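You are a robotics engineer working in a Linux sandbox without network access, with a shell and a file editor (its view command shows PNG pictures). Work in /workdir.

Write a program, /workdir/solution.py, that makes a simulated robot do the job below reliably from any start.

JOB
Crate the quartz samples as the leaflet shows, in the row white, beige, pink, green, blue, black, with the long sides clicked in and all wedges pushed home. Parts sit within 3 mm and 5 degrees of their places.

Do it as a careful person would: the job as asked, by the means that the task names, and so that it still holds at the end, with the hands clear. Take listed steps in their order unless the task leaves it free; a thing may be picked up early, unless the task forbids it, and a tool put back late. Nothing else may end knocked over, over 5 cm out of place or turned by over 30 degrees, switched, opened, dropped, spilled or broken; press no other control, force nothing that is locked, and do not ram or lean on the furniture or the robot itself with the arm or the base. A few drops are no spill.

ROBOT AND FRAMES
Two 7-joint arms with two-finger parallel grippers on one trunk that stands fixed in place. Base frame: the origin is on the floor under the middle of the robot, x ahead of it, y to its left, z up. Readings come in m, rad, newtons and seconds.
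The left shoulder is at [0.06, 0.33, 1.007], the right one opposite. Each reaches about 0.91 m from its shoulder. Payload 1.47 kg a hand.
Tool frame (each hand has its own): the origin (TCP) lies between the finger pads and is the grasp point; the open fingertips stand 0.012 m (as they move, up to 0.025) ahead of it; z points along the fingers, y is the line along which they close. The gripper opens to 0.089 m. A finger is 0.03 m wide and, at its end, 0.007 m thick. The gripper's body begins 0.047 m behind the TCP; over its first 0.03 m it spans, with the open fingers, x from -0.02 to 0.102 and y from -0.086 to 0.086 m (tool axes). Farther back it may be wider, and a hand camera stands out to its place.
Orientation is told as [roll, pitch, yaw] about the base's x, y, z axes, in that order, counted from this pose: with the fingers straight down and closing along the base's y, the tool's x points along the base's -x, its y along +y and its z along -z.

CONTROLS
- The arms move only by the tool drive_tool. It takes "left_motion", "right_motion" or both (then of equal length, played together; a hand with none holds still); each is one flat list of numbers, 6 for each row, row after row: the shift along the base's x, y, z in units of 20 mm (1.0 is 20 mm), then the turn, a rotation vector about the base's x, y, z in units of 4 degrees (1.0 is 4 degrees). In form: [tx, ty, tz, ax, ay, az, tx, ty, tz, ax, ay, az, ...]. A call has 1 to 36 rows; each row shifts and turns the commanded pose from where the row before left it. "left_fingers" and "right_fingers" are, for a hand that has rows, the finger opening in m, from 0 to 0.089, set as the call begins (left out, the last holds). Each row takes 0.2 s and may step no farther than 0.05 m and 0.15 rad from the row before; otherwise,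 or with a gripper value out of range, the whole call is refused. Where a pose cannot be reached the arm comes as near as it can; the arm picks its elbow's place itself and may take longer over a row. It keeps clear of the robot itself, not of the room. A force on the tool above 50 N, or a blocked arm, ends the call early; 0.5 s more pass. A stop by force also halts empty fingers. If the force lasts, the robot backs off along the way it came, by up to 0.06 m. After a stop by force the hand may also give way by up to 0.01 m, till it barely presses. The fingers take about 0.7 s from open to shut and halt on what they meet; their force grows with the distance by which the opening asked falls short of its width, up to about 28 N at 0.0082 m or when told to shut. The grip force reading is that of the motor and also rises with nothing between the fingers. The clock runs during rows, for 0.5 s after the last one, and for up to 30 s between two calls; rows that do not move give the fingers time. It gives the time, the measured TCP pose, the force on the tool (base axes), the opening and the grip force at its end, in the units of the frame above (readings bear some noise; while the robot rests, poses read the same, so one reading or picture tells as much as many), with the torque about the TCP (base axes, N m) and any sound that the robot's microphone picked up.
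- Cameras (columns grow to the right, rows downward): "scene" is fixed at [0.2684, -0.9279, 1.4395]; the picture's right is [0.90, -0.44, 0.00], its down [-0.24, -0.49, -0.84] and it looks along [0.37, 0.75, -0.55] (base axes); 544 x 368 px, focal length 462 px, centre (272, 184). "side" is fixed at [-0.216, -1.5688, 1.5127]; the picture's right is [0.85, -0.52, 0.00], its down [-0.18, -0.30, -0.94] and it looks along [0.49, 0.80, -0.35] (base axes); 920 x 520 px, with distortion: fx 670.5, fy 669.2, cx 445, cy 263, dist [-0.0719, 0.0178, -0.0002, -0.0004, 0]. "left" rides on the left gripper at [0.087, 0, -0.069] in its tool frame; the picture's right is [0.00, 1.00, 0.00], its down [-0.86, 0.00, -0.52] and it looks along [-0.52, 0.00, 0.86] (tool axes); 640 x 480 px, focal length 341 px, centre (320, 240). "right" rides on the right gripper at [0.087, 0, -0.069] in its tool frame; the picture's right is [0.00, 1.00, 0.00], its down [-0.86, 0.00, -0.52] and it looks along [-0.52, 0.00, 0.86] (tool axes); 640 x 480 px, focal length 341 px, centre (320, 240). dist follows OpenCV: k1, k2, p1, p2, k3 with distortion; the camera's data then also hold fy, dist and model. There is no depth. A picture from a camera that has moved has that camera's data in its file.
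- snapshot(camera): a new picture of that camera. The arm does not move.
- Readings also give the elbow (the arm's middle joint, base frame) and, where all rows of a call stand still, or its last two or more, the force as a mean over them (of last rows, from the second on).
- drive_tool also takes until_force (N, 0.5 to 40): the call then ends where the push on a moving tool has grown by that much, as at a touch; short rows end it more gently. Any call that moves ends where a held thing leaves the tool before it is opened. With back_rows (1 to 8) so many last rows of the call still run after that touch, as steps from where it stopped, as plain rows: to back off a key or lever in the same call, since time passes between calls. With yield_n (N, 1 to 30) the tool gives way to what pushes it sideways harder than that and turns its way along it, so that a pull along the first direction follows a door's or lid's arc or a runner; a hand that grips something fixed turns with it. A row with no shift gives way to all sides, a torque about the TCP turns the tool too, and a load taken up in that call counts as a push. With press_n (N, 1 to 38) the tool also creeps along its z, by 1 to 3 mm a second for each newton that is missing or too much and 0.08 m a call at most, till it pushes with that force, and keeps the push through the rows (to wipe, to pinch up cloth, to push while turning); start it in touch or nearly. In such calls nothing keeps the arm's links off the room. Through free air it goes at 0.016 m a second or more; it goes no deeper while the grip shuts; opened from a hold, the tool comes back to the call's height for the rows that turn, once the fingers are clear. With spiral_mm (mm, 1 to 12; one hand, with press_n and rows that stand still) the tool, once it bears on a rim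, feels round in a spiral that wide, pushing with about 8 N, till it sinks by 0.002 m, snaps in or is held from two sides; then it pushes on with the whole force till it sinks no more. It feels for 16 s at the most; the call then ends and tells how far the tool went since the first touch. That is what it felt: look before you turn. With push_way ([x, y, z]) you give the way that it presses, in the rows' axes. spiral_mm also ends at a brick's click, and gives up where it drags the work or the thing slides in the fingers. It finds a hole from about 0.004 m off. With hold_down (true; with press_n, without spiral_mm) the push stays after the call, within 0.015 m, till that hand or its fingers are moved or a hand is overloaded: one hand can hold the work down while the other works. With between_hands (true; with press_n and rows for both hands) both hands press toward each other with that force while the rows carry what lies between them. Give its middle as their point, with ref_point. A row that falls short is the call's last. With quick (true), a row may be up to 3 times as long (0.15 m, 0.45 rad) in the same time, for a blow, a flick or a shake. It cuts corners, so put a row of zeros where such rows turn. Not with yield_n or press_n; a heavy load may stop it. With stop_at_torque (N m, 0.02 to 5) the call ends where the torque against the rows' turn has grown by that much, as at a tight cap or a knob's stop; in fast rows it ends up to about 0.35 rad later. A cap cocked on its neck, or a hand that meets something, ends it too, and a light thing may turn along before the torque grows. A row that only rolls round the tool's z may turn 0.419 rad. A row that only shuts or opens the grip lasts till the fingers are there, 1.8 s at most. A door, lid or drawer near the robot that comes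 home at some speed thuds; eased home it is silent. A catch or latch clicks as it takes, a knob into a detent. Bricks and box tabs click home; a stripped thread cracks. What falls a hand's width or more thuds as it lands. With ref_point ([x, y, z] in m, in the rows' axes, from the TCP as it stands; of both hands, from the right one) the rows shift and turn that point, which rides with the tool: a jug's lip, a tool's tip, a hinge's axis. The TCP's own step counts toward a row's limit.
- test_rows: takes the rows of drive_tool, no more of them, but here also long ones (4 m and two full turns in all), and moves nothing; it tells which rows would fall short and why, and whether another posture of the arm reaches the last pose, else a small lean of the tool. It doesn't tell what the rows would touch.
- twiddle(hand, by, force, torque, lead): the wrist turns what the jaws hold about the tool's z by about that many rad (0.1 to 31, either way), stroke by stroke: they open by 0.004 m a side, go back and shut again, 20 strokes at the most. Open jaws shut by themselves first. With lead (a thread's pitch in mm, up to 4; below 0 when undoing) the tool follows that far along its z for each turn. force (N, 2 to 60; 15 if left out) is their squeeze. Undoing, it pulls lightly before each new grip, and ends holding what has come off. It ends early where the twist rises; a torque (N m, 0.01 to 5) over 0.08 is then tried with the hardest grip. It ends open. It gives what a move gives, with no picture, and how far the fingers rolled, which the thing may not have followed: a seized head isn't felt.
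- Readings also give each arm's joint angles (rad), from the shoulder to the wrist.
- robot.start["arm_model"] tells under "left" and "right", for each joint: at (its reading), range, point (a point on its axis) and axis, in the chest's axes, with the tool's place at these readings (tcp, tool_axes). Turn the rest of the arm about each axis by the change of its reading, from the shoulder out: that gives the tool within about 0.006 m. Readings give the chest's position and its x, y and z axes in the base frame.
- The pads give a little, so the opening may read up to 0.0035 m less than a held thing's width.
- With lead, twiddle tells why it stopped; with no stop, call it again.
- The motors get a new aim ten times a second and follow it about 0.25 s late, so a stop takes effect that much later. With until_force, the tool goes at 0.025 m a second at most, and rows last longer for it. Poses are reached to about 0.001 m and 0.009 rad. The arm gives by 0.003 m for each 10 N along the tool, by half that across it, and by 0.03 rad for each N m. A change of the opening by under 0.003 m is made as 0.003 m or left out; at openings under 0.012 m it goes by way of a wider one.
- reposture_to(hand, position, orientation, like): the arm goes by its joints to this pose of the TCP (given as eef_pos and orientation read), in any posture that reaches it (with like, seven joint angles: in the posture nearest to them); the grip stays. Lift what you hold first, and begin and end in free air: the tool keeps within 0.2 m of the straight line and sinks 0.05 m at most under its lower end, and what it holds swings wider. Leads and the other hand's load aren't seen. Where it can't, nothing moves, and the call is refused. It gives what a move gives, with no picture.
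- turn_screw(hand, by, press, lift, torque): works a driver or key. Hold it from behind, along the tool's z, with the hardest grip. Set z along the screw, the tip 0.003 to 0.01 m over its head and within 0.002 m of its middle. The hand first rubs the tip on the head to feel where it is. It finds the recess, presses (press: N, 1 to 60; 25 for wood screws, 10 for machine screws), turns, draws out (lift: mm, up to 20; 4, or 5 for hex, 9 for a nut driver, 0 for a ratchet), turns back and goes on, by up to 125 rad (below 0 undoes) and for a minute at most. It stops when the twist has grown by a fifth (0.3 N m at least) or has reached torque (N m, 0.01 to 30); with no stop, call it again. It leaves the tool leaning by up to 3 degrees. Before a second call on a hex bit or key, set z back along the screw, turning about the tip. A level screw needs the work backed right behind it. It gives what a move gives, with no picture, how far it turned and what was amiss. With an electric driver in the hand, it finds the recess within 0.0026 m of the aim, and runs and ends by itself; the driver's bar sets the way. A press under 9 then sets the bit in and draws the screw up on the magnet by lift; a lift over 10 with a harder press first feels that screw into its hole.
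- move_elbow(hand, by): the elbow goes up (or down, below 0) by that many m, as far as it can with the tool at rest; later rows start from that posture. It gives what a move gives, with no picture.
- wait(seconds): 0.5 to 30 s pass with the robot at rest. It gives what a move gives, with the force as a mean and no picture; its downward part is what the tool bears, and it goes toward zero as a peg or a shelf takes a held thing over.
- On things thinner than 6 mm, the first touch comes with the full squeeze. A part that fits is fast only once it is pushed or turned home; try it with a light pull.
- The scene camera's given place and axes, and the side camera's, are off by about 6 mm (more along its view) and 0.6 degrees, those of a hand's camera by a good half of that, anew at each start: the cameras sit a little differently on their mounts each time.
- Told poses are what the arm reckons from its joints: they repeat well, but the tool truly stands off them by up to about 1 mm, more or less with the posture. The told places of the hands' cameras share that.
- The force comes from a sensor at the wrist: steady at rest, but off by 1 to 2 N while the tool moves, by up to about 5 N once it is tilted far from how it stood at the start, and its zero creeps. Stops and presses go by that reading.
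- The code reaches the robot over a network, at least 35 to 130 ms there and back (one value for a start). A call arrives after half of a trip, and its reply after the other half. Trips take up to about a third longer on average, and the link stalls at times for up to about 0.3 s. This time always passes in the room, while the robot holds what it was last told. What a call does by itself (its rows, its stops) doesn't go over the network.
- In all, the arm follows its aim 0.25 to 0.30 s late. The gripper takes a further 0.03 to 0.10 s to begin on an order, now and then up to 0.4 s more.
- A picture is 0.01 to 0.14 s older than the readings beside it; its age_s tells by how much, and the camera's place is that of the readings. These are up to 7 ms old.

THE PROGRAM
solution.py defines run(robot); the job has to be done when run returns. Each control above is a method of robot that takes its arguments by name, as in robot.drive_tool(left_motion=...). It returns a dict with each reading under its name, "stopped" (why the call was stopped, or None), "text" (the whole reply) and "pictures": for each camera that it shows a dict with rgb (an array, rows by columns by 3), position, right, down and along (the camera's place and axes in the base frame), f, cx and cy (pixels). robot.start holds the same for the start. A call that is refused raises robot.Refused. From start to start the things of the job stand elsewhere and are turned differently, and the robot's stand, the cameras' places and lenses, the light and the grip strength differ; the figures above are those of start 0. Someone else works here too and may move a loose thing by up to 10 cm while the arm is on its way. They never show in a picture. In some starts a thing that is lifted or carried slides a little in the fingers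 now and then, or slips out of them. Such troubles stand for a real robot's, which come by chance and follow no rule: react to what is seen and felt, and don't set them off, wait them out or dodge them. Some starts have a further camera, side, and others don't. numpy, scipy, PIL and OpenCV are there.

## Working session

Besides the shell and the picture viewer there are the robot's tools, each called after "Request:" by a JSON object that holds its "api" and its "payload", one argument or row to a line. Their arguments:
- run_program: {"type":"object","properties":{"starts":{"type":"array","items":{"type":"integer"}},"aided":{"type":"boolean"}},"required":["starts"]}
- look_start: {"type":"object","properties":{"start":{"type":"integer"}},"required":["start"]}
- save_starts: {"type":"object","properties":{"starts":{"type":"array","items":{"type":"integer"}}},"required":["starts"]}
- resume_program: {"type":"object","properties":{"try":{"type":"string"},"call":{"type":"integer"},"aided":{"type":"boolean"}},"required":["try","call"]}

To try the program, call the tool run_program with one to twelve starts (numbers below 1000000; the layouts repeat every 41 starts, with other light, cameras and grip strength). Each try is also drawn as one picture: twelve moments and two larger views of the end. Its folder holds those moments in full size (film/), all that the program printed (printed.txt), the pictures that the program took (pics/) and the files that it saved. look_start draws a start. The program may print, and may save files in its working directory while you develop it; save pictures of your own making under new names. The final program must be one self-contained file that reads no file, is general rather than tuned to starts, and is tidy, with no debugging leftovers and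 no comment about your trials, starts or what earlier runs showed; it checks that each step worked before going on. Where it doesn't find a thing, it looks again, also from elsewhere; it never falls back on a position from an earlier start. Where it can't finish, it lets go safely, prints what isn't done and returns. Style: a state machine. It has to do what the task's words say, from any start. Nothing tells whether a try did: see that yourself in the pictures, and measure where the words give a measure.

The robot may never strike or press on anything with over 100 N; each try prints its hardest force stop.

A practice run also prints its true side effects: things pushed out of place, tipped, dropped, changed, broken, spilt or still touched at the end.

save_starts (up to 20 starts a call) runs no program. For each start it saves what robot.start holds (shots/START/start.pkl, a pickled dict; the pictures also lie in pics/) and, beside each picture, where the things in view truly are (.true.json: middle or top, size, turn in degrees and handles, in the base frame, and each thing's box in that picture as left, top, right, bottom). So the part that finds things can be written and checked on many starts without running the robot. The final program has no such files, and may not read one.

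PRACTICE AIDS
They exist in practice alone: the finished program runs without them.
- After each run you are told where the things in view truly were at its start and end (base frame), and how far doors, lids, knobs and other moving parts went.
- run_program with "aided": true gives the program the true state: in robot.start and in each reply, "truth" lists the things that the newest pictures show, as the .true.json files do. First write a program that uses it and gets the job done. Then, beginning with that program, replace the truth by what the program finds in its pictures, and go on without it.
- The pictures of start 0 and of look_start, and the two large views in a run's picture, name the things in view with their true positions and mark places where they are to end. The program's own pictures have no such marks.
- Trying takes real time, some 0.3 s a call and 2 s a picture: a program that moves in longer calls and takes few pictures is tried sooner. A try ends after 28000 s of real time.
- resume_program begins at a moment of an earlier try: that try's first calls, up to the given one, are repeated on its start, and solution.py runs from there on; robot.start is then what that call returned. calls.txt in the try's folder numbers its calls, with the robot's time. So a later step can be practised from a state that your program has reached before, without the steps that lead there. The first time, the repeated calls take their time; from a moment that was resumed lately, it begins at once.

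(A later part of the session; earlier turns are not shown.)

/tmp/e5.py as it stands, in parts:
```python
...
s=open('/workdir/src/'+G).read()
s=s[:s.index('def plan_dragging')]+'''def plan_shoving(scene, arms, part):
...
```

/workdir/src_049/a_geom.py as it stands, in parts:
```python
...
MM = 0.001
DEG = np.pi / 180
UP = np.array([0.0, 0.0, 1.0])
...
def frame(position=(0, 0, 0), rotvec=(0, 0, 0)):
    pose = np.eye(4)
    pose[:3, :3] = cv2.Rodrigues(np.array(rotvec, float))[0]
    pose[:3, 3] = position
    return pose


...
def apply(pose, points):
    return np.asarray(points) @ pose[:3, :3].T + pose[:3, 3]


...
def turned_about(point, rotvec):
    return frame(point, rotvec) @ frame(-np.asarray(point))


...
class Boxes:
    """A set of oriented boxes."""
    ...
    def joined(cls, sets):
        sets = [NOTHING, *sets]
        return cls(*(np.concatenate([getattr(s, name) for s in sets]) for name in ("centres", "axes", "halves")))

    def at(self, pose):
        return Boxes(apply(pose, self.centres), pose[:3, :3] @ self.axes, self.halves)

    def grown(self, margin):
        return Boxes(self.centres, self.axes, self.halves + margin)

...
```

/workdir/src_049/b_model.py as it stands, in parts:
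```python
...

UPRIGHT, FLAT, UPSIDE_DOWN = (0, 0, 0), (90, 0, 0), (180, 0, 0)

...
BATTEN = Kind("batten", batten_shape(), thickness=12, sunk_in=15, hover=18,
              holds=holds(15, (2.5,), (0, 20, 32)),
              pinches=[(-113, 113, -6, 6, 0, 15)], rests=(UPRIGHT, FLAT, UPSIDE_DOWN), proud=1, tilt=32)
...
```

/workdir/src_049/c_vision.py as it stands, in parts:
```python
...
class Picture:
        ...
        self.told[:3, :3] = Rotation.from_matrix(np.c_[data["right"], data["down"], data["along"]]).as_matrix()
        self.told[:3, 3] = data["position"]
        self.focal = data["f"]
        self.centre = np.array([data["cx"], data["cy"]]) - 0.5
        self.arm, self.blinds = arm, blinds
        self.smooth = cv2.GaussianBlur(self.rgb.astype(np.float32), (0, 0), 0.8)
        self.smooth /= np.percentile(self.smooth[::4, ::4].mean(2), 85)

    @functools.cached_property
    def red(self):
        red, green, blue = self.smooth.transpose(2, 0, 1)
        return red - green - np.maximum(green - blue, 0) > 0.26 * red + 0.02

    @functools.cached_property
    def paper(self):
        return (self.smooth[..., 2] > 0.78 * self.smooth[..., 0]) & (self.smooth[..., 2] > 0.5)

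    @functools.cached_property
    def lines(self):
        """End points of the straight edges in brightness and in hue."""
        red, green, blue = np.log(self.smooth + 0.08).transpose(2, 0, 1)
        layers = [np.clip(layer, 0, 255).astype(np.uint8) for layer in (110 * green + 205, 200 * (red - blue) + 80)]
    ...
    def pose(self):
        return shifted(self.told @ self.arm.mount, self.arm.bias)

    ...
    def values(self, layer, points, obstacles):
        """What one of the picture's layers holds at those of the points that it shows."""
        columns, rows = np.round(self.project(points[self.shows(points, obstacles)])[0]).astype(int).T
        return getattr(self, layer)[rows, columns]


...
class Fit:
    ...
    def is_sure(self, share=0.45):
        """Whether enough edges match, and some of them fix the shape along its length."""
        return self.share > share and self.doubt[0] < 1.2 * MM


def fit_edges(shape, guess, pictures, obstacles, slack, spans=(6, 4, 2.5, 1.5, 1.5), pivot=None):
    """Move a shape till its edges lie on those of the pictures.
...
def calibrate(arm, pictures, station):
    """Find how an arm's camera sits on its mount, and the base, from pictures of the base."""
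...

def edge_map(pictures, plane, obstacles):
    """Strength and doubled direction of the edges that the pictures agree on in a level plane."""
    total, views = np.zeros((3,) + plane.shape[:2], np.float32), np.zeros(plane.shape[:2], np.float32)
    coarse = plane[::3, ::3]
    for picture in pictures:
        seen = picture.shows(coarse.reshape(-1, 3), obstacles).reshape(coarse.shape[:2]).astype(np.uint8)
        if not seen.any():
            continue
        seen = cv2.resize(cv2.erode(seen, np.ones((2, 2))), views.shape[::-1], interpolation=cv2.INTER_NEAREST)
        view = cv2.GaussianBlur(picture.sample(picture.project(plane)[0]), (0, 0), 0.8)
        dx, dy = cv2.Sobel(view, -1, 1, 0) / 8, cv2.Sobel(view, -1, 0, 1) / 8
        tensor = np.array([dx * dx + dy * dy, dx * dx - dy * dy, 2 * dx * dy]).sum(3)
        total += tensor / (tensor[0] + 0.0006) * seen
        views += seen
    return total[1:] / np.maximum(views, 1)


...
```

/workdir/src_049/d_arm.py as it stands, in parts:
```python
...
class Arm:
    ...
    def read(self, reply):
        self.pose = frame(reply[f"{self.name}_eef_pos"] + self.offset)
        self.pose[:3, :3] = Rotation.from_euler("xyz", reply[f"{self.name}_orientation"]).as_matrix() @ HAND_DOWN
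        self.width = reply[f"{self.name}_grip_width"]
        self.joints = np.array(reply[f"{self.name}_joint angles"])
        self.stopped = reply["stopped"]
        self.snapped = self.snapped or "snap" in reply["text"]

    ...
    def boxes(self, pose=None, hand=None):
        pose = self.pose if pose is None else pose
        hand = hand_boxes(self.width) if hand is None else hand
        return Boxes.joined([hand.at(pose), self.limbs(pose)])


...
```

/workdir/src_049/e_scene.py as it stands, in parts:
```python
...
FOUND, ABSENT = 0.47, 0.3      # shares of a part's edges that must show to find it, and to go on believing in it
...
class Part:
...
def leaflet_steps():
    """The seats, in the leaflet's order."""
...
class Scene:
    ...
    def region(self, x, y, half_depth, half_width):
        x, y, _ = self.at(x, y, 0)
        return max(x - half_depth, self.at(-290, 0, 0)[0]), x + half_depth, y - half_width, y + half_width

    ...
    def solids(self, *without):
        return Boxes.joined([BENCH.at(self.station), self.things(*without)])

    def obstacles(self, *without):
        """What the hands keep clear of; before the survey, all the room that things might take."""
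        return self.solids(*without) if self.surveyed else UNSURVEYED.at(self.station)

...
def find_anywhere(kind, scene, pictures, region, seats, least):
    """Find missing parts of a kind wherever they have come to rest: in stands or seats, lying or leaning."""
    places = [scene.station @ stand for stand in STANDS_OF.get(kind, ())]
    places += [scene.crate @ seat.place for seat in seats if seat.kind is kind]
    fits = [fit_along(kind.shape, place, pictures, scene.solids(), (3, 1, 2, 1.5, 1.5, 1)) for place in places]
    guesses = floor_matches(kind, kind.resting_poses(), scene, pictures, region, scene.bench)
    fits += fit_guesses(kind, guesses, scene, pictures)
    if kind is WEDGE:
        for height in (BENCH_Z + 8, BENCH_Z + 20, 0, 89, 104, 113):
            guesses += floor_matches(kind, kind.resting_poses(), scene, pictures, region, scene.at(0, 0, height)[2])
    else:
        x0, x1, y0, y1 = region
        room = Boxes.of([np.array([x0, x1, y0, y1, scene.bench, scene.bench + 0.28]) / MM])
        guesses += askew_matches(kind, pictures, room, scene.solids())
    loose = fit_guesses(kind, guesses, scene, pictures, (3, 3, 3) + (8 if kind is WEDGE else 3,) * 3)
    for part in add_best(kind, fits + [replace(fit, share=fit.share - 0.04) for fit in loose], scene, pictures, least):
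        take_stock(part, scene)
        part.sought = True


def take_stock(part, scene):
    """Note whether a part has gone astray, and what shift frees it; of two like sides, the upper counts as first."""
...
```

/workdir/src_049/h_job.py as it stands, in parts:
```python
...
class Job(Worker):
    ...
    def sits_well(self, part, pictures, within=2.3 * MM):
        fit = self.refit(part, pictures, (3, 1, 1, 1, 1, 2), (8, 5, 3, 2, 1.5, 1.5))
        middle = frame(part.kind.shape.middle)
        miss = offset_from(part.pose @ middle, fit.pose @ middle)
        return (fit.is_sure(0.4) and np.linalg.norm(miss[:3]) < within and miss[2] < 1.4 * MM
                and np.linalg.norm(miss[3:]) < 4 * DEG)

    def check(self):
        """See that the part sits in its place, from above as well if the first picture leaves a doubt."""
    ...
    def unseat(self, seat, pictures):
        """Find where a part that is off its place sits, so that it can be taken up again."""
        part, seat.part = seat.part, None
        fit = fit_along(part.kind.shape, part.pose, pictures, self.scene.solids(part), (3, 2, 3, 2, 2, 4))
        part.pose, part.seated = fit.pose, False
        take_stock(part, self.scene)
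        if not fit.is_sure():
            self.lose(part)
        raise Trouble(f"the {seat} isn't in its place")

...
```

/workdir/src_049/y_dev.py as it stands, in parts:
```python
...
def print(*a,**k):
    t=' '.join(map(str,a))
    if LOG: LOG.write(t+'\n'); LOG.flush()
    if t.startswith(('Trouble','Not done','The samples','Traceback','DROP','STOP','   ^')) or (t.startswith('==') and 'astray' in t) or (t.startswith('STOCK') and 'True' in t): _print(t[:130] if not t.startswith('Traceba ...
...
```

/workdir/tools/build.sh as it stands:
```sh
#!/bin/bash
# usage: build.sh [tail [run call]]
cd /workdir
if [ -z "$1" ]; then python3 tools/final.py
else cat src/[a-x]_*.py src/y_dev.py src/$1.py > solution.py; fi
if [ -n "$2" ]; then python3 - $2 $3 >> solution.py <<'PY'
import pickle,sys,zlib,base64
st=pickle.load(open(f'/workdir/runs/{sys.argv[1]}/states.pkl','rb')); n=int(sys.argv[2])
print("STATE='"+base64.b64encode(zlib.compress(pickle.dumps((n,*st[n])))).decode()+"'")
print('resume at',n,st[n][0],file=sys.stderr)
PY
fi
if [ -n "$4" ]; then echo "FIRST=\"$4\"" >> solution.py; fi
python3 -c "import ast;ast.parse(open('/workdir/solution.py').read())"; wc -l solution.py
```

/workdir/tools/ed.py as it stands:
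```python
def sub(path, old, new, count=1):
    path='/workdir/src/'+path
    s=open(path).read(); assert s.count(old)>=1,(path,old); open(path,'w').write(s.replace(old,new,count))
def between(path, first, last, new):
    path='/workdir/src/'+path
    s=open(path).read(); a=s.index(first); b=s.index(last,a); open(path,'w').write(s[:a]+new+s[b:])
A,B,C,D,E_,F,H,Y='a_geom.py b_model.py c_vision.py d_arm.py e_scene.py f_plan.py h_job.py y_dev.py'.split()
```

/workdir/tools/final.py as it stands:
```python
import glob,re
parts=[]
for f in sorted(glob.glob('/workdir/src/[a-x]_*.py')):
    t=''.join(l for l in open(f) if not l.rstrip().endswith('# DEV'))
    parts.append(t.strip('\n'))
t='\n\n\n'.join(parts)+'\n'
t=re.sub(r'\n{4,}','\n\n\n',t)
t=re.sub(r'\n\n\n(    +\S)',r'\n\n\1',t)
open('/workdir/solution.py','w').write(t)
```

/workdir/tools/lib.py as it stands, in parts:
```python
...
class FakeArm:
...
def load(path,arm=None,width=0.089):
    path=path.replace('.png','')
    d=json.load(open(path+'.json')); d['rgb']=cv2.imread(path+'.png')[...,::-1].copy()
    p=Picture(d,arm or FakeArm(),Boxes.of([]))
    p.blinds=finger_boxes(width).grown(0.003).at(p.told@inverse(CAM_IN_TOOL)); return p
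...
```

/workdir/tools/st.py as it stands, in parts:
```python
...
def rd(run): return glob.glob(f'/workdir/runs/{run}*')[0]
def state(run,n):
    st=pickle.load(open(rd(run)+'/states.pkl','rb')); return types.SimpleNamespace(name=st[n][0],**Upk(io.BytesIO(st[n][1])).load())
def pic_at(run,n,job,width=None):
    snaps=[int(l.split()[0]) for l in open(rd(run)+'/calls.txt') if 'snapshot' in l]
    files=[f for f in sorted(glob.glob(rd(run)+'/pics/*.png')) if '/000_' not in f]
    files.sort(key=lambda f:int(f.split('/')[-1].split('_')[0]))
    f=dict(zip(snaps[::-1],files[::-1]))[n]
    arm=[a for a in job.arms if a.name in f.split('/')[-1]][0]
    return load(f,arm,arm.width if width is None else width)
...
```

View /workdir/view/a.png

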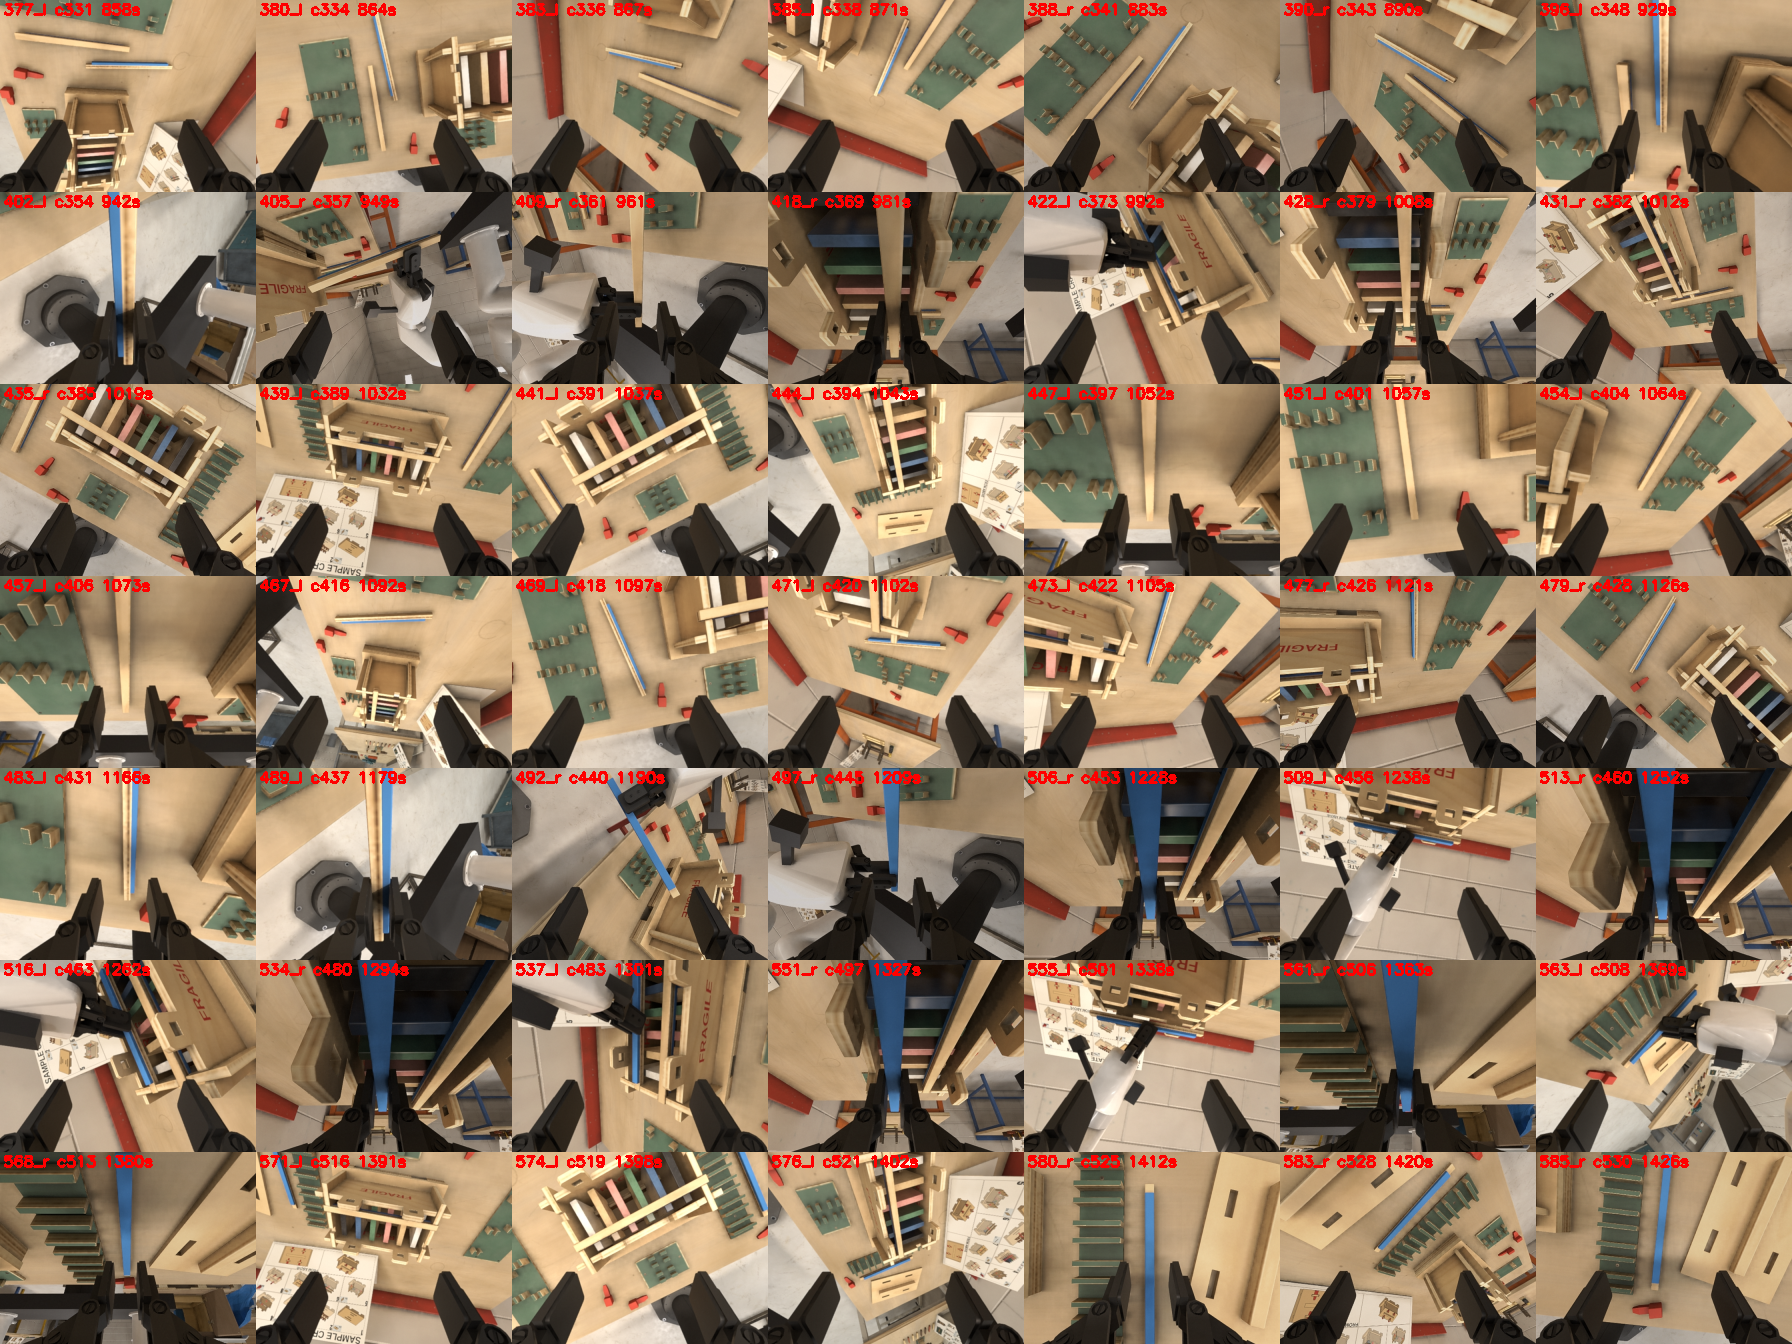

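View /workdir/view/b.png

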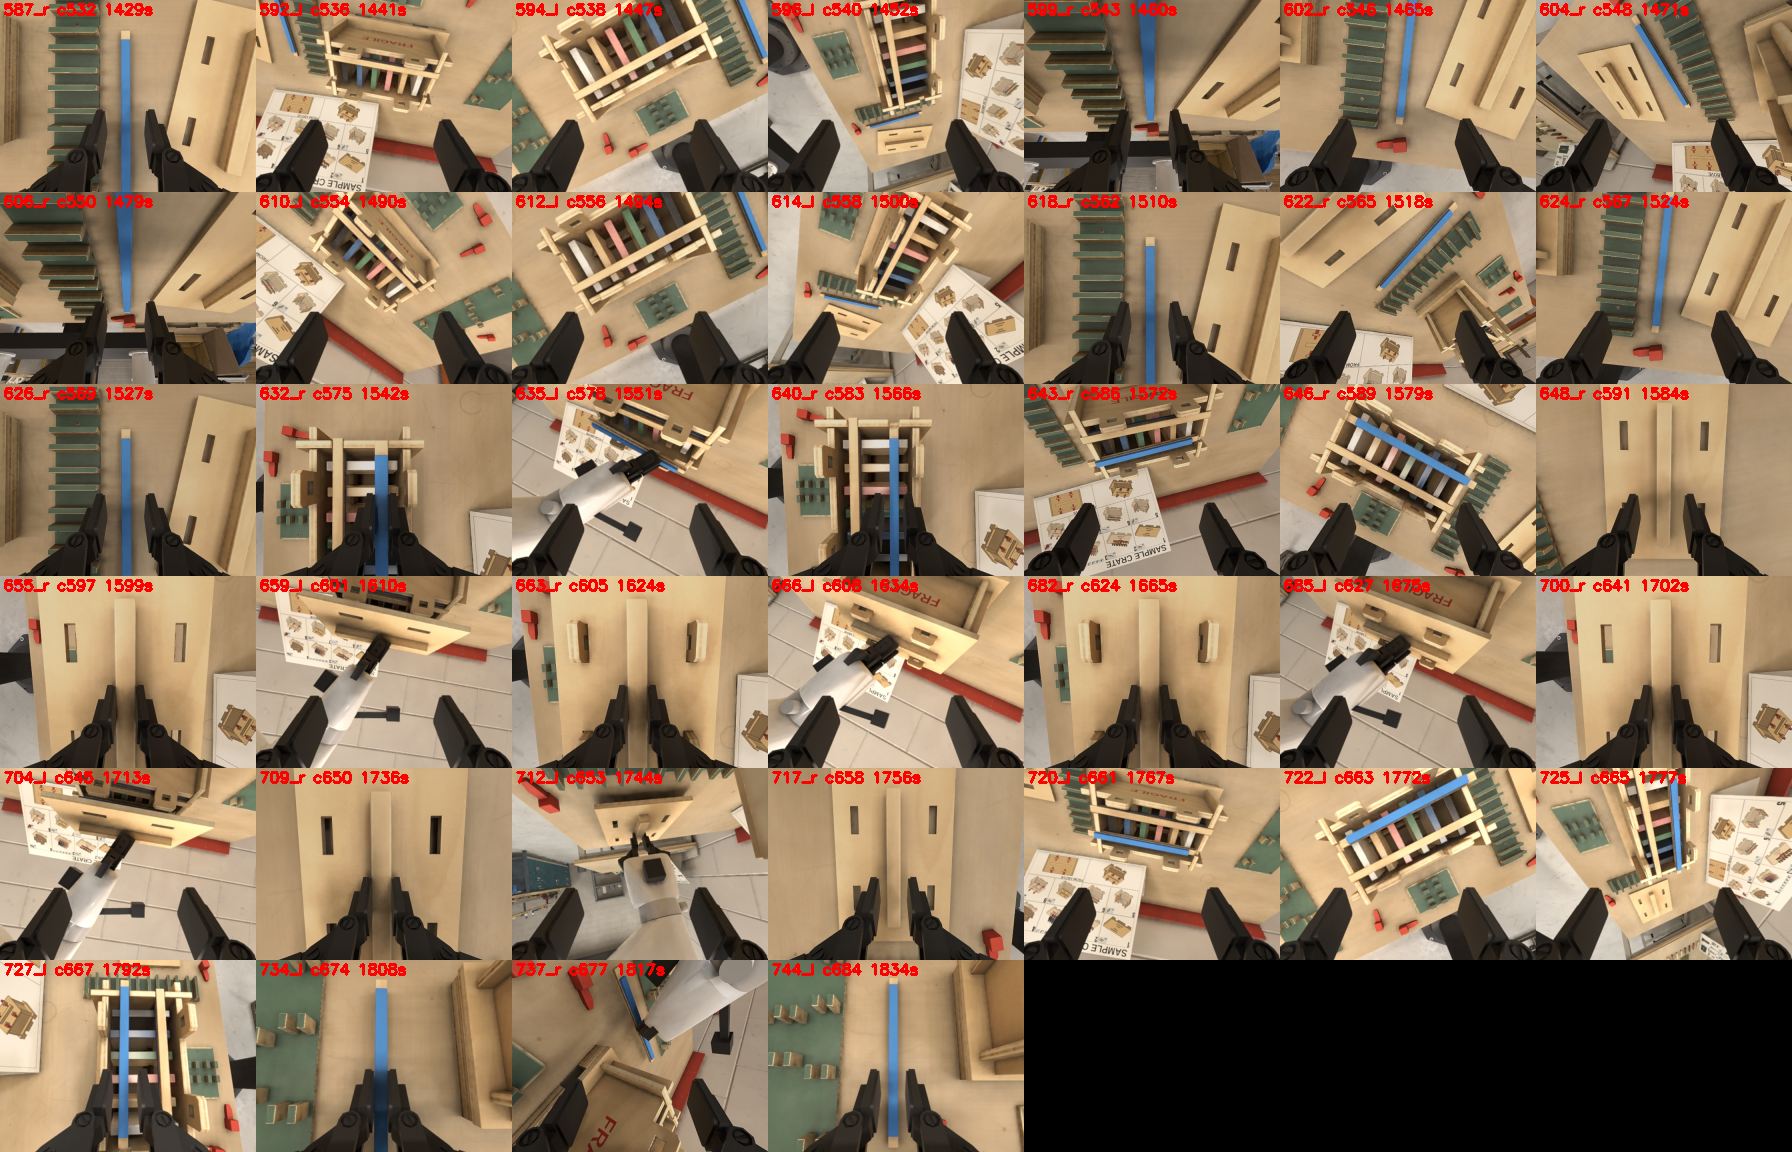

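```bash
cd /workdir; cat src/g_rescue.py; sed -n 330,420p src/c_vision.py; grep -n "rests\|resting_poses" src/[a-h]_*.py
```

```text
# --------------------------------------------------------------------------
# Planning for a part that has fallen
# --------------------------------------------------------------------------

HANDS_APART = 0.008        # the least gap between the two hands


def aim_at_bench(scene, part, rest, cost):
    spots = free_spots(scene, scene, part, rest)
    return Aim(spots[::len(spots) // 90 + 1], part.kind.hover * MM * UP, scene.obstacles(part), cost)


def upright_aims(scene, part, seats):
    """Where a part can go upright: to one of the seats, or else to a free stand or spot to wait there."""
    aims = [aim_at_seat(scene, part, seat) for seat in seats]
    if part.kind not in STANDS_OF:
        return aims + [aim_at_bench(scene, part, np.eye(4), 3)]
    goals = [scene.station @ stand @ spot(0, 0, 0, yaw) for stand in STANDS_OF[part.kind] for yaw in (0, 180)]
    goals = [goal for goal in goals if is_room_for(replace(part, pose=goal), scene, part)]
    return aims + [Aim(goals, (STAND_DEPTH + part.kind.hover) * MM * UP, scene.obstacles(part), 3)]


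class Meeting:
    """The aim of holding a part out, so that the other hand can take it by an upright grip."""
    PLACES = list(itertools.product((0.4, 0.48), (0, -0.1, 0.1), (0.1, 0.15, 0.2, 0.26), (0, -30, 30, -60, 60)))
    cost = 3

    def __init__(self, scene, arms, part, aims):
        self.part, self.obstacles, self.bench = part, scene.obstacles(part), scene.bench
        self.endings = {arm: endings(arm, part, aims) for arm in arms}

    def finish(self, plan, bound=np.inf):
        """A plan completed by a pose for the meeting; None if none keeps its cost under the bound."""
        giver, grasp, best = plan.arm, plan.grip.pose, None
        for ending in self.endings[giver.partner]:
            grip, cost = ending.grip.pose, plan.cost + self.cost + ending.cost / 2
            if cost < bound and grasp[:3, 2] @ grip[:3, 2] > -0.45 and self.hands_fit(plan.grip, ending.grip):
                place_cost, pose = self.place((plan, ending), bound - cost)
                if pose is not None:
                    bound = cost + place_cost
                    best = replace(plan, cost=bound, goal=pose, entry=np.zeros(3), handing=True)
        return best

    @staticmethod
    def hands_fit(*grips):
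        """Whether either hand can come to the part and leave it while the other holds it."""
        return all(hand_boxes(round(min(own.width + 0.016, WIDE_OPEN), 3)).at(own.pose @ frame((0, 0, -back)))
                   .clearance(hand_boxes(round(other.width, 3)).at(other.pose)) > HANDS_APART + 4 * MM
                   for back in (0, 0.03, 0.06) for own, other in (grips, grips[::-1]))

    def place(self, plans, bound):
        """Cost and pose of the easiest and lowest place where both hands come down on the part from their own sides."""
        grasp, grip = (plan.grip.pose for plan in plans)
        up = -unit(grasp[:3, 2] + grip[:3, 2])
        left = plans[0].arm.side * (apply(grasp, -WRIST_BEHIND * UP) - apply(grip, -WRIST_BEHIND * UP))
        ahead = unit(np.cross(left, up))
        between = frame((grasp[:3, 3] + grip[:3, 3]) / 2)
        between[:3, :3] = np.c_[ahead, np.cross(up, ahead), up]
        options = []
        for x, y, height, yaw in self.PLACES:
            pose = frame((x, y, self.bench + height), (0, 0, yaw * DEG)) @ inverse(between)
            cost = 6 * height + abs(yaw) / 60
            for plan in plans:
                tool = pose @ plan.grip.pose
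                cost += strain(plan.arm, tool) + (max(40 - plan.arm.bend(tool) / DEG, 0) / 12) ** 2
            if cost < bound:
                options.append((cost, pose))
        for cost, pose in sorted(options, key=lambda option: option[0]):
            giving, taking = (plan.arm.boxes(pose @ plan.grip.pose, hand_boxes(plan.grip.width)) for plan in plans)
            whole = Boxes.joined([giving, taking, self.part.kind.shape.boxes.at(pose)])
            if whole.clearance(self.obstacles, 0.04) > 0.03 and giving.clearance(taking) > HANDS_APART:
                return cost, pose
        return np.inf, None


def ways_on(scene, arms, part, seats):
    """All the aims for a part in a hand: upright at once or by way of the other hand, or else laid on a free spot."""
    aims = upright_aims(scene, part, seats)
    lying = [aim_at_bench(scene, part, rest, 11 - 3 * rest[2, 2])
             for rest in part.kind.resting_poses() if rest[2, 2] < 0.5]
    return aims + [Meeting(scene, arms, part, aims)] + lying


def grips_from_above(part):
    """The grips on a fallen part, as it lies, that lean no more than a hand can."""
    grips = upright_grips(part.kind) + loose_grips(part.kind)
    return [grip for grip in grips if part.pose[2, :3] @ grip.pose[:3, 2] < -math.cos(FULL_LEAN)]


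def plan_rescue(scene, arms, part, seats):
    """The easiest way to take up a fallen part and bring it on, or None."""
    takings = list(ways_to_take(arms, part, grips_from_above(part), scene.obstacles(part)))
    return takings and easiest(takings, ways_on(scene, arms, part, seats)) or None


def settled(part, floor):
    """The part as it will lie once it is free of what it leans on."""
    up = max((part.pose[:3, :3] @ rest[2, :3] for rest in part.kind.resting_poses()), key=lambda up: up[2])
    turn = unit(np.cross(up, UP)) * math.acos(min(up[2], 1))
    pose = part.kind.grounded(frame(rotvec=turn) @ part.pose)
    return replace(part, pose=shifted(pose, (*part.middle[:2], floor)), sunk=0)


def shoves(scene, part, way):
    """The lengths, in steps of a centimetre, by which a part can be pushed one way without meeting anything."""
    obstacles = scene.obstacles(part)
    for length in np.arange(0.01, 0.2, 0.01):
        near_edge = way[0] < 0 and part.middle[0] + length * way[0] < scene.at(-195, 0, 0)[0]
        if near_edge or part.boxes.at(frame(length * way + 4 * MM * UP)).clearance(obstacles) < -0.06 * length:
            return
        yield length


def plan_shoving(scene, arms, part):
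    """A push that brings a part to where it is easier to grip, or None; never twice quite the same."""
    things, obstacles, lying = scene.things(part), scene.obstacles(part), settled(part, scene.bench)
    grips, plans = grips_from_above(lying), []

    def drawback(shift):
        moved = replace(lying, pose=shifted(lying.pose, shift))
        takings = [plan.cost for _, plan in itertools.islice(ways_to_take(arms, moved, grips, obstacles), 6)]
        far = max(min(np.linalg.norm((moved.middle - arm.shoulder)[:2]) for arm in arms) - 0.62, 0)
        return (np.mean((takings + [12] * 6)[:6]) + 60 * far - 100 * moved.boxes.clearance(things)
                + 0.03 / np.linalg.norm(shift) + Router.random.uniform(0, 1))

    x, y, _ = part.pose[:3, np.abs(part.pose[2, :3]).argmin()]
    for heading in math.atan2(y, x) + np.arange(12) * np.pi / 6:
        way = np.array([math.cos(heading), math.sin(heading), 0])
        lengths = list(shoves(scene, part, way))[::-3]
        takings = lengths and list(ways_to_take(arms, part, pushing_grips(part, way), obstacles))
        aims = [Aim([shifted(part.pose, length * way)], -length * way, obstacles, drawback(length * way))
                for length in lengths if takings]
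        plans.append(easiest(takings, aims))
    return min(filter(None, plans), key=lambda plan: plan.cost, default=None)
    ends = np.concatenate(found)
    points = ends[:, :1] + np.linspace(0.05, 0.95, 7)[:, None] * (ends[:, 1:] - ends[:, :1])
    witnesses = np.zeros(len(ends))
    for picture in pictures:
        pixels, inside = picture.project(points)[0], picture.contains(points)
        columns, rows = np.moveaxis(np.round(np.where(inside[..., None], pixels, 0)).astype(int), 2, 0)
        along = np.abs((picture.line_map[rows, columns] * unit(pixels[:, -1:] - pixels[:, :1])).sum(2))
        witnesses += (along > 0.995).mean(1) > 0.7
    weights = np.linalg.norm(ends[:, 1] - ends[:, 0], axis=1) * (witnesses - 1.8) ** 2 * (witnesses > 1)
    lines = []
    for index in np.argsort(-weights)[:3000]:
        if len(lines) < 80 and weights[index] and known.contain(points[index]).mean() < 0.6 and not any(
                np.linalg.norm(np.cross(ends[index] - start, unit(end - start)), axis=1).max() < 3 * MM
                for (start, end), _ in lines):
            lines.append((ends[index], weights[index]))
    return lines


def planes_through(lines, size):
    """Frames of the planes through the strongest lines in which other lines nearby run along the x or the y axis."""
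    ends, weights = np.array([ends for ends, _ in lines]), np.array([weight for _, weight in lines])
    ways, middles, chosen = unit(ends[:, 1] - ends[:, 0]), ends.mean(1), []
    for middle, way in list(zip(middles, ways))[:20]:
        sideways, rated = np.where(np.abs(ways @ way)[:, None] > 0.7, middles - middle, ways), []
        for normal in filter(np.any, unit(np.cross(way, np.vstack([np.cross(UP, way), sideways])))):
            plane = frame(middle)
            plane[:3, :3] = np.c_[way, np.cross(normal, way), normal]
            local, along = apply(inverse(plane), ends), np.abs(ways @ plane[:3, :2]) > 0.995
            nearby = np.linalg.norm(local, axis=2).max(1) < 1.1 * size
            members = nearby & along.any(1) & (np.abs(local[..., 2]).max(1) < 3 * MM)
            rated.append((np.sqrt((weights * members) ** 2 @ along).sum(), members, plane))
        fresh = 0
        for _, members, plane in sorted(rated, key=lambda entry: -entry[0]):
            if fresh < 2 and all((members & ~others).any() for others, _ in chosen):
                chosen.append((members, plane))
                fresh += 1
    return [plane for _, plane in chosen]


def askew_matches(kind, pictures, room, known):
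    """Poses in a room, however tilted, at which a flat face of a kind of part may be."""
    size, guesses = np.linalg.norm(kind.shape.high - kind.shape.low), []
    lines = [(ends, weight) for ends, weight in lines_in_space(pictures, room, known.grown(3 * MM))
             if np.linalg.norm(ends[1] - ends[0]) < 1.1 * size]
    for plane in planes_through(lines, size) if lines else ():
        for side in (plane, plane @ frame(rotvec=(np.pi, 0, 0))):
            facing = [picture for picture in pictures if unit(picture.eye - side[:3, 3]) @ side[:3, 2] > 0.15]
            for rest in kind.resting_poses() if facing else ():
                guesses += outline_matches(kind.shape, rest, facing, (-size, size, -size, size, 0), known.grown(-MM),
                                           np.arange(4) * np.pi / 2, 2, side)
    return guesses


def slack_on_floor(pose, shift, turn):
    """Slack for a fit in which a part slides and turns on a level floor."""
    upright = np.abs(pose[2, :3]) > 0.7
    return np.r_[np.where(upright, 0.7, shift), np.where(upright, turn, 0.5)]


def red_patches(picture, floor, obstacles):
    """Where on a floor the wedge-sized red patches are that no known thing accounts for."""
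    _, labels, stats, _ = cv2.connectedComponentsWithStats(picture.red.astype(np.uint8))
    patches = []
    for label in np.nonzero(stats[1:, 4] > 25)[0] + 1:
        pixels = np.argwhere(labels == label)[:, ::-1]
        sample = picture.on_level(pixels[::max(1, len(pixels) // 150)], floor + 9 * MM)
        free = sample[~obstacles.hide(picture.eye, sample)]
        if len(free) > 0.2 * len(sample):
            area = len(pixels) * len(free) / len(sample) * (picture.project(free.mean(0))[1] / picture.focal) ** 2
            if 120 < area / MM ** 2 < 2600 and np.linalg.norm(free - free.mean(0), axis=1).max() < 0.07:
                patches.append(free)
    return patches


def wedge_matches(patch, picture, rest, floor, obstacles):
    """The two poses, both resting as given, at which a wedge best covers a red patch and nothing else."""
    beyond = picture.eye + 1.5 * (patch - picture.eye)
    scored = []
    for yaw in np.arange(0, 360, 15) * DEG:
        pose = frame((0, 0, floor), (0, 0, yaw)) @ rest
        centre = apply(pose, np.array([10, 0, 8.5]) * MM)
        pose = shifted(pose, picture.on_level(picture.project(patch)[0].mean(0), centre[2])[0] - centre)
        red = skin_values([picture], "red", WEDGE.shape, pose, obstacles)
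        covered = WEDGE.shape.boxes.at(pose).hide(picture.eye, beyond).mean()
        scored.append((covered * red.sum() / max(len(red), 1), pose))
    scored.sort(key=lambda match: -match[0])
    best = scored[0][1]
    return [best, next(pose for _, pose in scored if np.linalg.norm(step_between(best, pose)[1]) > 1)]


def find_leaflet(pictures, station):
src/b_model.py:168:    rests: tuple = (FLAT,)     # turns that lay it on each face that it can rest on, the likeliest first
src/b_model.py:174:    def resting_poses(self):
src/b_model.py:175:        return [self.grounded(frame(rotvec=np.array(turn) * DEG)) for turn in self.rests]
src/b_model.py:203:              pinches=[(-113, 113, -6, 6, 0, 15)], rests=(UPRIGHT, FLAT, UPSIDE_DOWN), proud=1, tilt=32)
src/b_model.py:206:           pinches=[(-88, 88, -8.5, 8.5, 9, 27), (-122, 122, -82, 82, 0, 9)], rests=(UPRIGHT, UPSIDE_DOWN), proud=1.6)
src/b_model.py:211:             rests=(UPRIGHT, FLAT, (-90, 0, 0), UPSIDE_DOWN, (0, -90, 0)), tilt=32)
src/c_vision.py:377:            for rest in kind.resting_poses() if facing else ():
src/e_scene.py:206:def floor_matches(kind, rests, scene, pictures, region, floor):
src/e_scene.py:212:                for rest in rests for guess in wedge_matches(patch, picture, rest, floor, solids)]
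src/e_scene.py:214:    return [guess for rest in rests for guess in outline_matches(
src/e_scene.py:246:        guesses = floor_matches(kind, kind.resting_poses()[:1], scene, pictures, region, scene.bench)
src/e_scene.py:255:    guesses = floor_matches(kind, kind.resting_poses(), scene, pictures, region, scene.bench)
src/e_scene.py:259:            guesses += floor_matches(kind, kind.resting_poses(), scene, pictures, region, scene.at(0, 0, height)[2])
src/g_rescue.py:82:             for rest in part.kind.resting_poses() if rest[2, 2] < 0.5]
src/g_rescue.py:100:    up = max((part.pose[:3, :3] @ rest[2, :3] for rest in part.kind.resting_poses()), key=lambda up: up[2])
src/h_job.py:347:        """Take the part, from where it rests or from the other hand."""
```

```bash
cd /workdir; python3 - <<'EOF'
exec(open('/workdir/tools/ed.py').read())
sub(C,'''    @functools.cached_property
    def paper(self):''','''    @functools.cached_property
    def blue(self):
        return self.smooth[..., 2] > 1.05 * self.smooth[..., 0]

    @functools.cached_property
    def paper(self):''')
sub(C,'''def edge_map(pictures, plane, obstacles):''','''def pad_agreement(pose, pictures, obstacles):
    """The share of a batten's visible faces that are blue on its pad, and not blue on its wood."""
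    solid = Boxes.joined([obstacles.grown(MM), BATTEN.shape.boxes.at(pose)])
    wood, pad = np.split(apply(pose, BATTEN.shape.skin), 2)
    agreed = np.concatenate([picture.values("blue", points, solid) == (points is pad)
                             for picture in pictures for points in (wood, pad)])
    return agreed.mean() if len(agreed) else 1.0


def rolled_by_pad(fit, pictures, obstacles):
    """A batten's edges match about as well if it is rolled over; its pad tells how it lies."""
    guesses = [fit.pose @ turned_about(BATTEN.shape.middle, (roll * DEG, 0, 0)) for roll in (90, 180, 270)]
    fits = [fit] + [fit_edges(BATTEN.shape, guess, pictures, obstacles, (3, 2, 2, 0.5, 0.5, 0.5)) for guess in guesses]
    return max(fits, key=lambda fit: fit.share + pad_agreement(fit.pose, pictures, obstacles))


def edge_map(pictures, plane, obstacles):''')
EOF
grep -n "def turned_about" -A5 src/a_geom.py
cat > tools/t32.py <<'EOF'
exec(open('/workdir/tools/st.py').read())
run='050_start565'; d=rd(run)
snaps=[int(l.split()[0]) for l in open(d+'/calls.txt') if 'snapshot' in l]
files=dict(zip(snaps,sorted([f for f in glob.glob(d+'/pics/*.png') if '/000_' not in f],key=lambda f:int(f.split('/')[-1].split('_')[0]))))
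arms={};st={}
for n in('left','right'):
    a=arms[n]=FakeArm(); ps=[load(f,a) for f in files.values() if n in f][:5]
    st[n]=calibrate(a,ps,frame((0.675,0.02,0.776))); a.bias=st['left'][:3,3]-st[n][:3,3]
station=st['left']; seats=leaflet_steps()
def P(n,w=0.089): f=files[n]; return load(f,arms['left' if 'left' in f else 'right'],w)
def scene(k): return Scene(station,station,[Part(s.kind,station@s.place,seated=True) for s in seats[:k]],None,True)
def show(tag,pose,ps,S):
    print(tag,np.round(pose[:3,3]*1000),'up',pose[:3,2].round(2))
    for r in(0,90,180,270):
        f=fit_edges(BATTEN.shape,pose@turned_about(BATTEN.shape.middle,(r*DEG,0,0)),ps,S,(3,2,2,.5,.5,.5)); print('    roll',r,round(f.share,2),round(pad_agreement(f.pose,ps,S),2),f.pose[:3,2].round(2))
if __name__=='__main__':
  for ns,k in(((331,334,336,338,341,343),0),((416,418,420,422,426,428),1),((516,519,521,528,530),1)):
    S=scene(12)
    if k: S.parts.append(Part(BATTEN,station@seats[13].place,seated=True))
    ps=[P(n) for n in ns]; before=list(S.parts)
    find_anywhere(BATTEN,S,ps,S.region(0,200 if ns[0]<500 else -250,0.22,0.22),[],FOUND)
    for p in S.parts:
        if p not in before: show(ns[0],p.pose,ps,S.solids(p))
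  S=scene(12); S.parts.append(Part(BATTEN,station@seats[13].place,seated=True))
  for ns in((583,),(586,589),(661,663,665)):
    show(ns,station@seats[12].place,[P(n,0.018 if n==583 else 0.089) for n in ns],S.solids())
EOF
time python3 tools/t32.py
```

```text
59:def turned_about(point, rotvec):
60-    return frame(point, rotvec) @ frame(-np.asarray(point))
61-
62-
63-def unit(vector):
64-    return vector / np.maximum(np.linalg.norm(vector, axis=-1, keepdims=True), 1e-12)
   found batten 0.72 732
   found batten 0.61 465
STOCK batten True 0 [750.9 229.4 746.3] [-0.  1.  0.]
STOCK batten False 0 [622.4 267.5 747.8] [-0.  0.  1.]
331 [750. 237. 746.] up [ 0.09 -1.    0.  ]
    roll 0 0.72 0.98 [ 0.09 -1.    0.  ]
    roll 90 0.42 0.34 [ 0.01 -0.   -1.  ]
    roll 180 0.59 0.21 [-0.09  1.   -0.  ]
    roll 270 0.35 0.74 [ 0.01 -0.    1.  ]
331 [622. 268. 740.] up [ 0. -0.  1.]
    roll 0 0.6 0.9 [0. 0. 1.]
    roll 90 0.35 0.41 [-0.02  1.    0.  ]
    roll 180 0.51 0.23 [ 0.  0. -1.]
    roll 270 0.35 0.59 [ 0.02 -1.   -0.  ]
   found batten 0.59 752
STOCK batten True 0 [633.6 249.  746.2] [-0.  1. -0.]
416 [632. 256. 746.] up [ 0.21 -0.98 -0.  ]
    roll 0 0.59 0.38 [ 0.21 -0.98 -0.01]
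    roll 90 0.4 0.12 [-0.  0. -1.]
    roll 180 0.54 0.63 [-0.21  0.98  0.01]
    roll 270 0.45 0.65 [ 0.   -0.01  1.  ]
   found batten 0.51 541
STOCK batten True 0 [ 626.1 -258.6  750.3] [ 0.01  0.37 -0.93]
516 [ 626. -261.  757.] up [-0.01  0.37 -0.93]
    roll 0 0.55 0.92 [-0.01  0.37 -0.93]
    roll 90 0.29 0.36 [ 0.   -0.93 -0.37]
    roll 180 0.37 0.11 [ 0.01 -0.36  0.93]
    roll 270 0.37 0.3 [-0.01  0.93  0.37]
(583,) [699.  20. 865.] up [0. 0. 1.]
    roll 0 0.78 0.0 [-0.  0.  1.]
    roll 90 0.23 0.19 [1.   0.01 0.  ]
    roll 180 0.47 0.83 [ 0. -0. -1.]
    roll 270 0.09 0.56 [-1. -0. -0.]
(586, 589) [699.  20. 865.] up [0. 0. 1.]
    roll 0 0.5 0.19 [-0. -0.  1.]
    roll 90 0.33 0.33 [1.   0.02 0.  ]
    roll 180 0.43 0.81 [-0.   -0.01 -1.  ]
    roll 270 0.27 0.43 [-1. -0. -0.]
(661, 663, 665) [699.  20. 865.] up [0. 0. 1.]
    roll 0 0.52 0.26 [0. 0. 1.]
    roll 90 0.31 0.16 [1.   0.01 0.  ]
    roll 180 0.39 0.84 [-0. -0. -1.]
    roll 270 0.28 0.65 [-1. -0. -0.]
real	0m55.761s
user	1m21.158s
sys	0m1.010s
```

```bash
cd /workdir; python3 - <<'EOF'
exec(open('/workdir/tools/ed.py').read())
sub(B,'''              pinches=[(-113, 113, -6, 6, 0, 15)], rests=(UPRIGHT, FLAT, UPSIDE_DOWN), proud=1, tilt=32)''',
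'''              pinches=[(-113, 113, -6, 6, 0, 15)], rests=(UPRIGHT, FLAT, OTHER_SIDE, UPSIDE_DOWN), proud=1, tilt=32)''')
sub(B,'UPRIGHT, FLAT, UPSIDE_DOWN = (0, 0, 0), (90, 0, 0), (180, 0, 0)','UPRIGHT, FLAT, OTHER_SIDE, UPSIDE_DOWN = (0, 0, 0), (90, 0, 0), (-90, 0, 0), (180, 0, 0)')
sub(B,'rests=(UPRIGHT, FLAT, (-90, 0, 0), UPSIDE_DOWN, (0, -90, 0))','rests=(UPRIGHT, FLAT, OTHER_SIDE, UPSIDE_DOWN, (0, -90, 0))')
between(C,'def rolled_by_pad(','def edge_map(','''def rolled_by_pad(pose, pictures, obstacles):
    """A batten's edges match about as well if it is rolled over; its pad tells how it lies."""
    guesses = [pose @ turned_about(height * MM * UP, (roll * DEG, 0, 0))
               for roll in (0, 90, 180, 270) for height in (5, 7.5, 10)]
    fits = [fit_edges(BATTEN.shape, guess, pictures, obstacles, (3, 2, 2, 1, 0.5, 0.5)) for guess in guesses]
    best = max(fits, key=lambda fit: fit.share + pad_agreement(fit.pose, pictures, obstacles))
    return pose if best.pose[:3, 2] @ pose[:3, 2] > 0.7 else best.pose


''')
sub(E_,'''scene, pictures, least):
        take_stock(part, scene)
''','''scene, pictures, least):
        if kind is BATTEN:
            part.pose = rolled_by_pad(part.pose, pictures, scene.solids(part))
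        take_stock(part, scene)
''')
sub(H,'''        return (fit.is_sure(0.4) and np.linalg.norm(miss[:3]) < within and miss[2] < 1.4 * MM
                and np.linalg.norm(miss[3:]) < 4 * DEG)
''','''        return (fit.is_sure(0.4) and np.linalg.norm(miss[:3]) < within and miss[2] < 1.4 * MM
                and np.linalg.norm(miss[3:]) < 4 * DEG
                and (part.kind is not BATTEN or pad_agreement(fit.pose, pictures, self.scene.solids(part)) > 0.5))
''')
sub(H,'''        part.pose, part.seated = fit.pose, False
        take_stock''','''        part.pose, part.seated = fit.pose, False
        if part.kind is BATTEN:
            part.pose = rolled_by_pad(part.pose, pictures, self.scene.solids(part))
        take_stock''')
EOF
grep -n "def edge_map" src/c_vision.py; time python3 tools/t32.py | head -24
cat > tools/t33.py <<'EOF'
exec(open('/workdir/tools/st.py').read())
A=[];flips=0;N=0
for d in sorted(glob.glob('/workdir/runs/03[3589]*/states.pkl')+glob.glob('/workdir/runs/04[05]*/states.pkl')):
    run=d.split('/')[-2]
    st=pickle.load(open(d,'rb')); ns=sorted(st)
    try: snaps=[int(l.split()[0]) for l in open(rd(run)+'/calls.txt') if 'snapshot' in l]
    except: continue
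    for n in ns:
        if st[n][0]=='check' and n+1 in snaps:
            try: j=state(run,n)
            except Exception: continue
            part=j.plan.part
            if part.kind is not BATTEN: continue
            nxt=min([m for m in ns if m>n],default=n+1); more=[m for m in snaps if n+1<m<=nxt]
            S=j.scene.solids(part)
            for ps in ([pic_at(run,n+1,j)],[pic_at(run,m,j,0.089) for m in more]):
                if ps:
                    f=fit_edges(BATTEN.shape,part.pose,ps,S,(3,1,1,1,1,2),(8,5,3,2,1.5,1.5)); A.append((round(pad_agreement(f.pose,ps,S),2),len(ps),run,n))
                    N+=1; flips+=rolled_by_pad(f.pose,ps,S) is not f.pose
print(len(A),sorted(A)[:6],'flips',flips,N)
EOF
time python3 tools/t33.py
```

```text
279:def edge_map(pictures, plane, obstacles):
   found batten 0.72 732
   found batten 0.61 465
STOCK batten True 0 [750.9 229.4 746.3] [-0.  1.  0.]
STOCK batten False 0 [622.4 267.5 747.8] [-0.  0.  1.]
331 [750. 237. 746.] up [ 0.09 -1.    0.  ]
    roll 0 0.72 0.98 [ 0.09 -1.    0.  ]
    roll 90 0.42 0.34 [ 0.01 -0.   -1.  ]
    roll 180 0.59 0.21 [-0.09  1.   -0.  ]
    roll 270 0.35 0.74 [ 0.01 -0.    1.  ]
331 [622. 268. 740.] up [ 0. -0.  1.]
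    roll 0 0.6 0.9 [0. 0. 1.]
    roll 90 0.35 0.41 [-0.02  1.    0.  ]
    roll 180 0.51 0.23 [ 0.  0. -1.]
    roll 270 0.35 0.59 [ 0.02 -1.   -0.  ]
   found batten 0.75 778
STOCK batten True 0 [634.4 244.  746.3] [ 0.  1. -0.]
416 [636. 237. 746.] up [-0.21  0.98 -0.  ]
    roll 0 0.75 0.98 [-0.21  0.98 -0.01]
    roll 90 0.34 0.34 [ 0.   -0.01 -1.  ]
    roll 180 0.62 0.23 [ 0.21 -0.98  0.  ]
    roll 270 0.38 0.56 [0. 0. 1.]
   found batten 0.51 541
STOCK batten True 0 [ 626.1 -258.6  750.3] [ 0.01  0.37 -0.93]
516 [ 626. -261.  757.] up [-0.01  0.37 -0.93]
51 [(np.float64(0.9), 2, '038_start205', 362), (np.float64(0.92), 2, '035_start101', 302), (np.float64(0.92), 2, '038_start248', 271), (np.float64(0.93), 2, '038_start268', 276), (np.float64(0.95), 2, '038_start220', 250), (np.float64(0.96), 2, '040_start306', 316)] flips 0 51
real	1m8.341s
user	1m40.966s
sys	0m0.452s

real	0m6.397s
user	0m6.071s
sys	0m0.125s
```

```bash
cd /workdir; tools/build.sh z_run
```

```text
2722 solution.py
```

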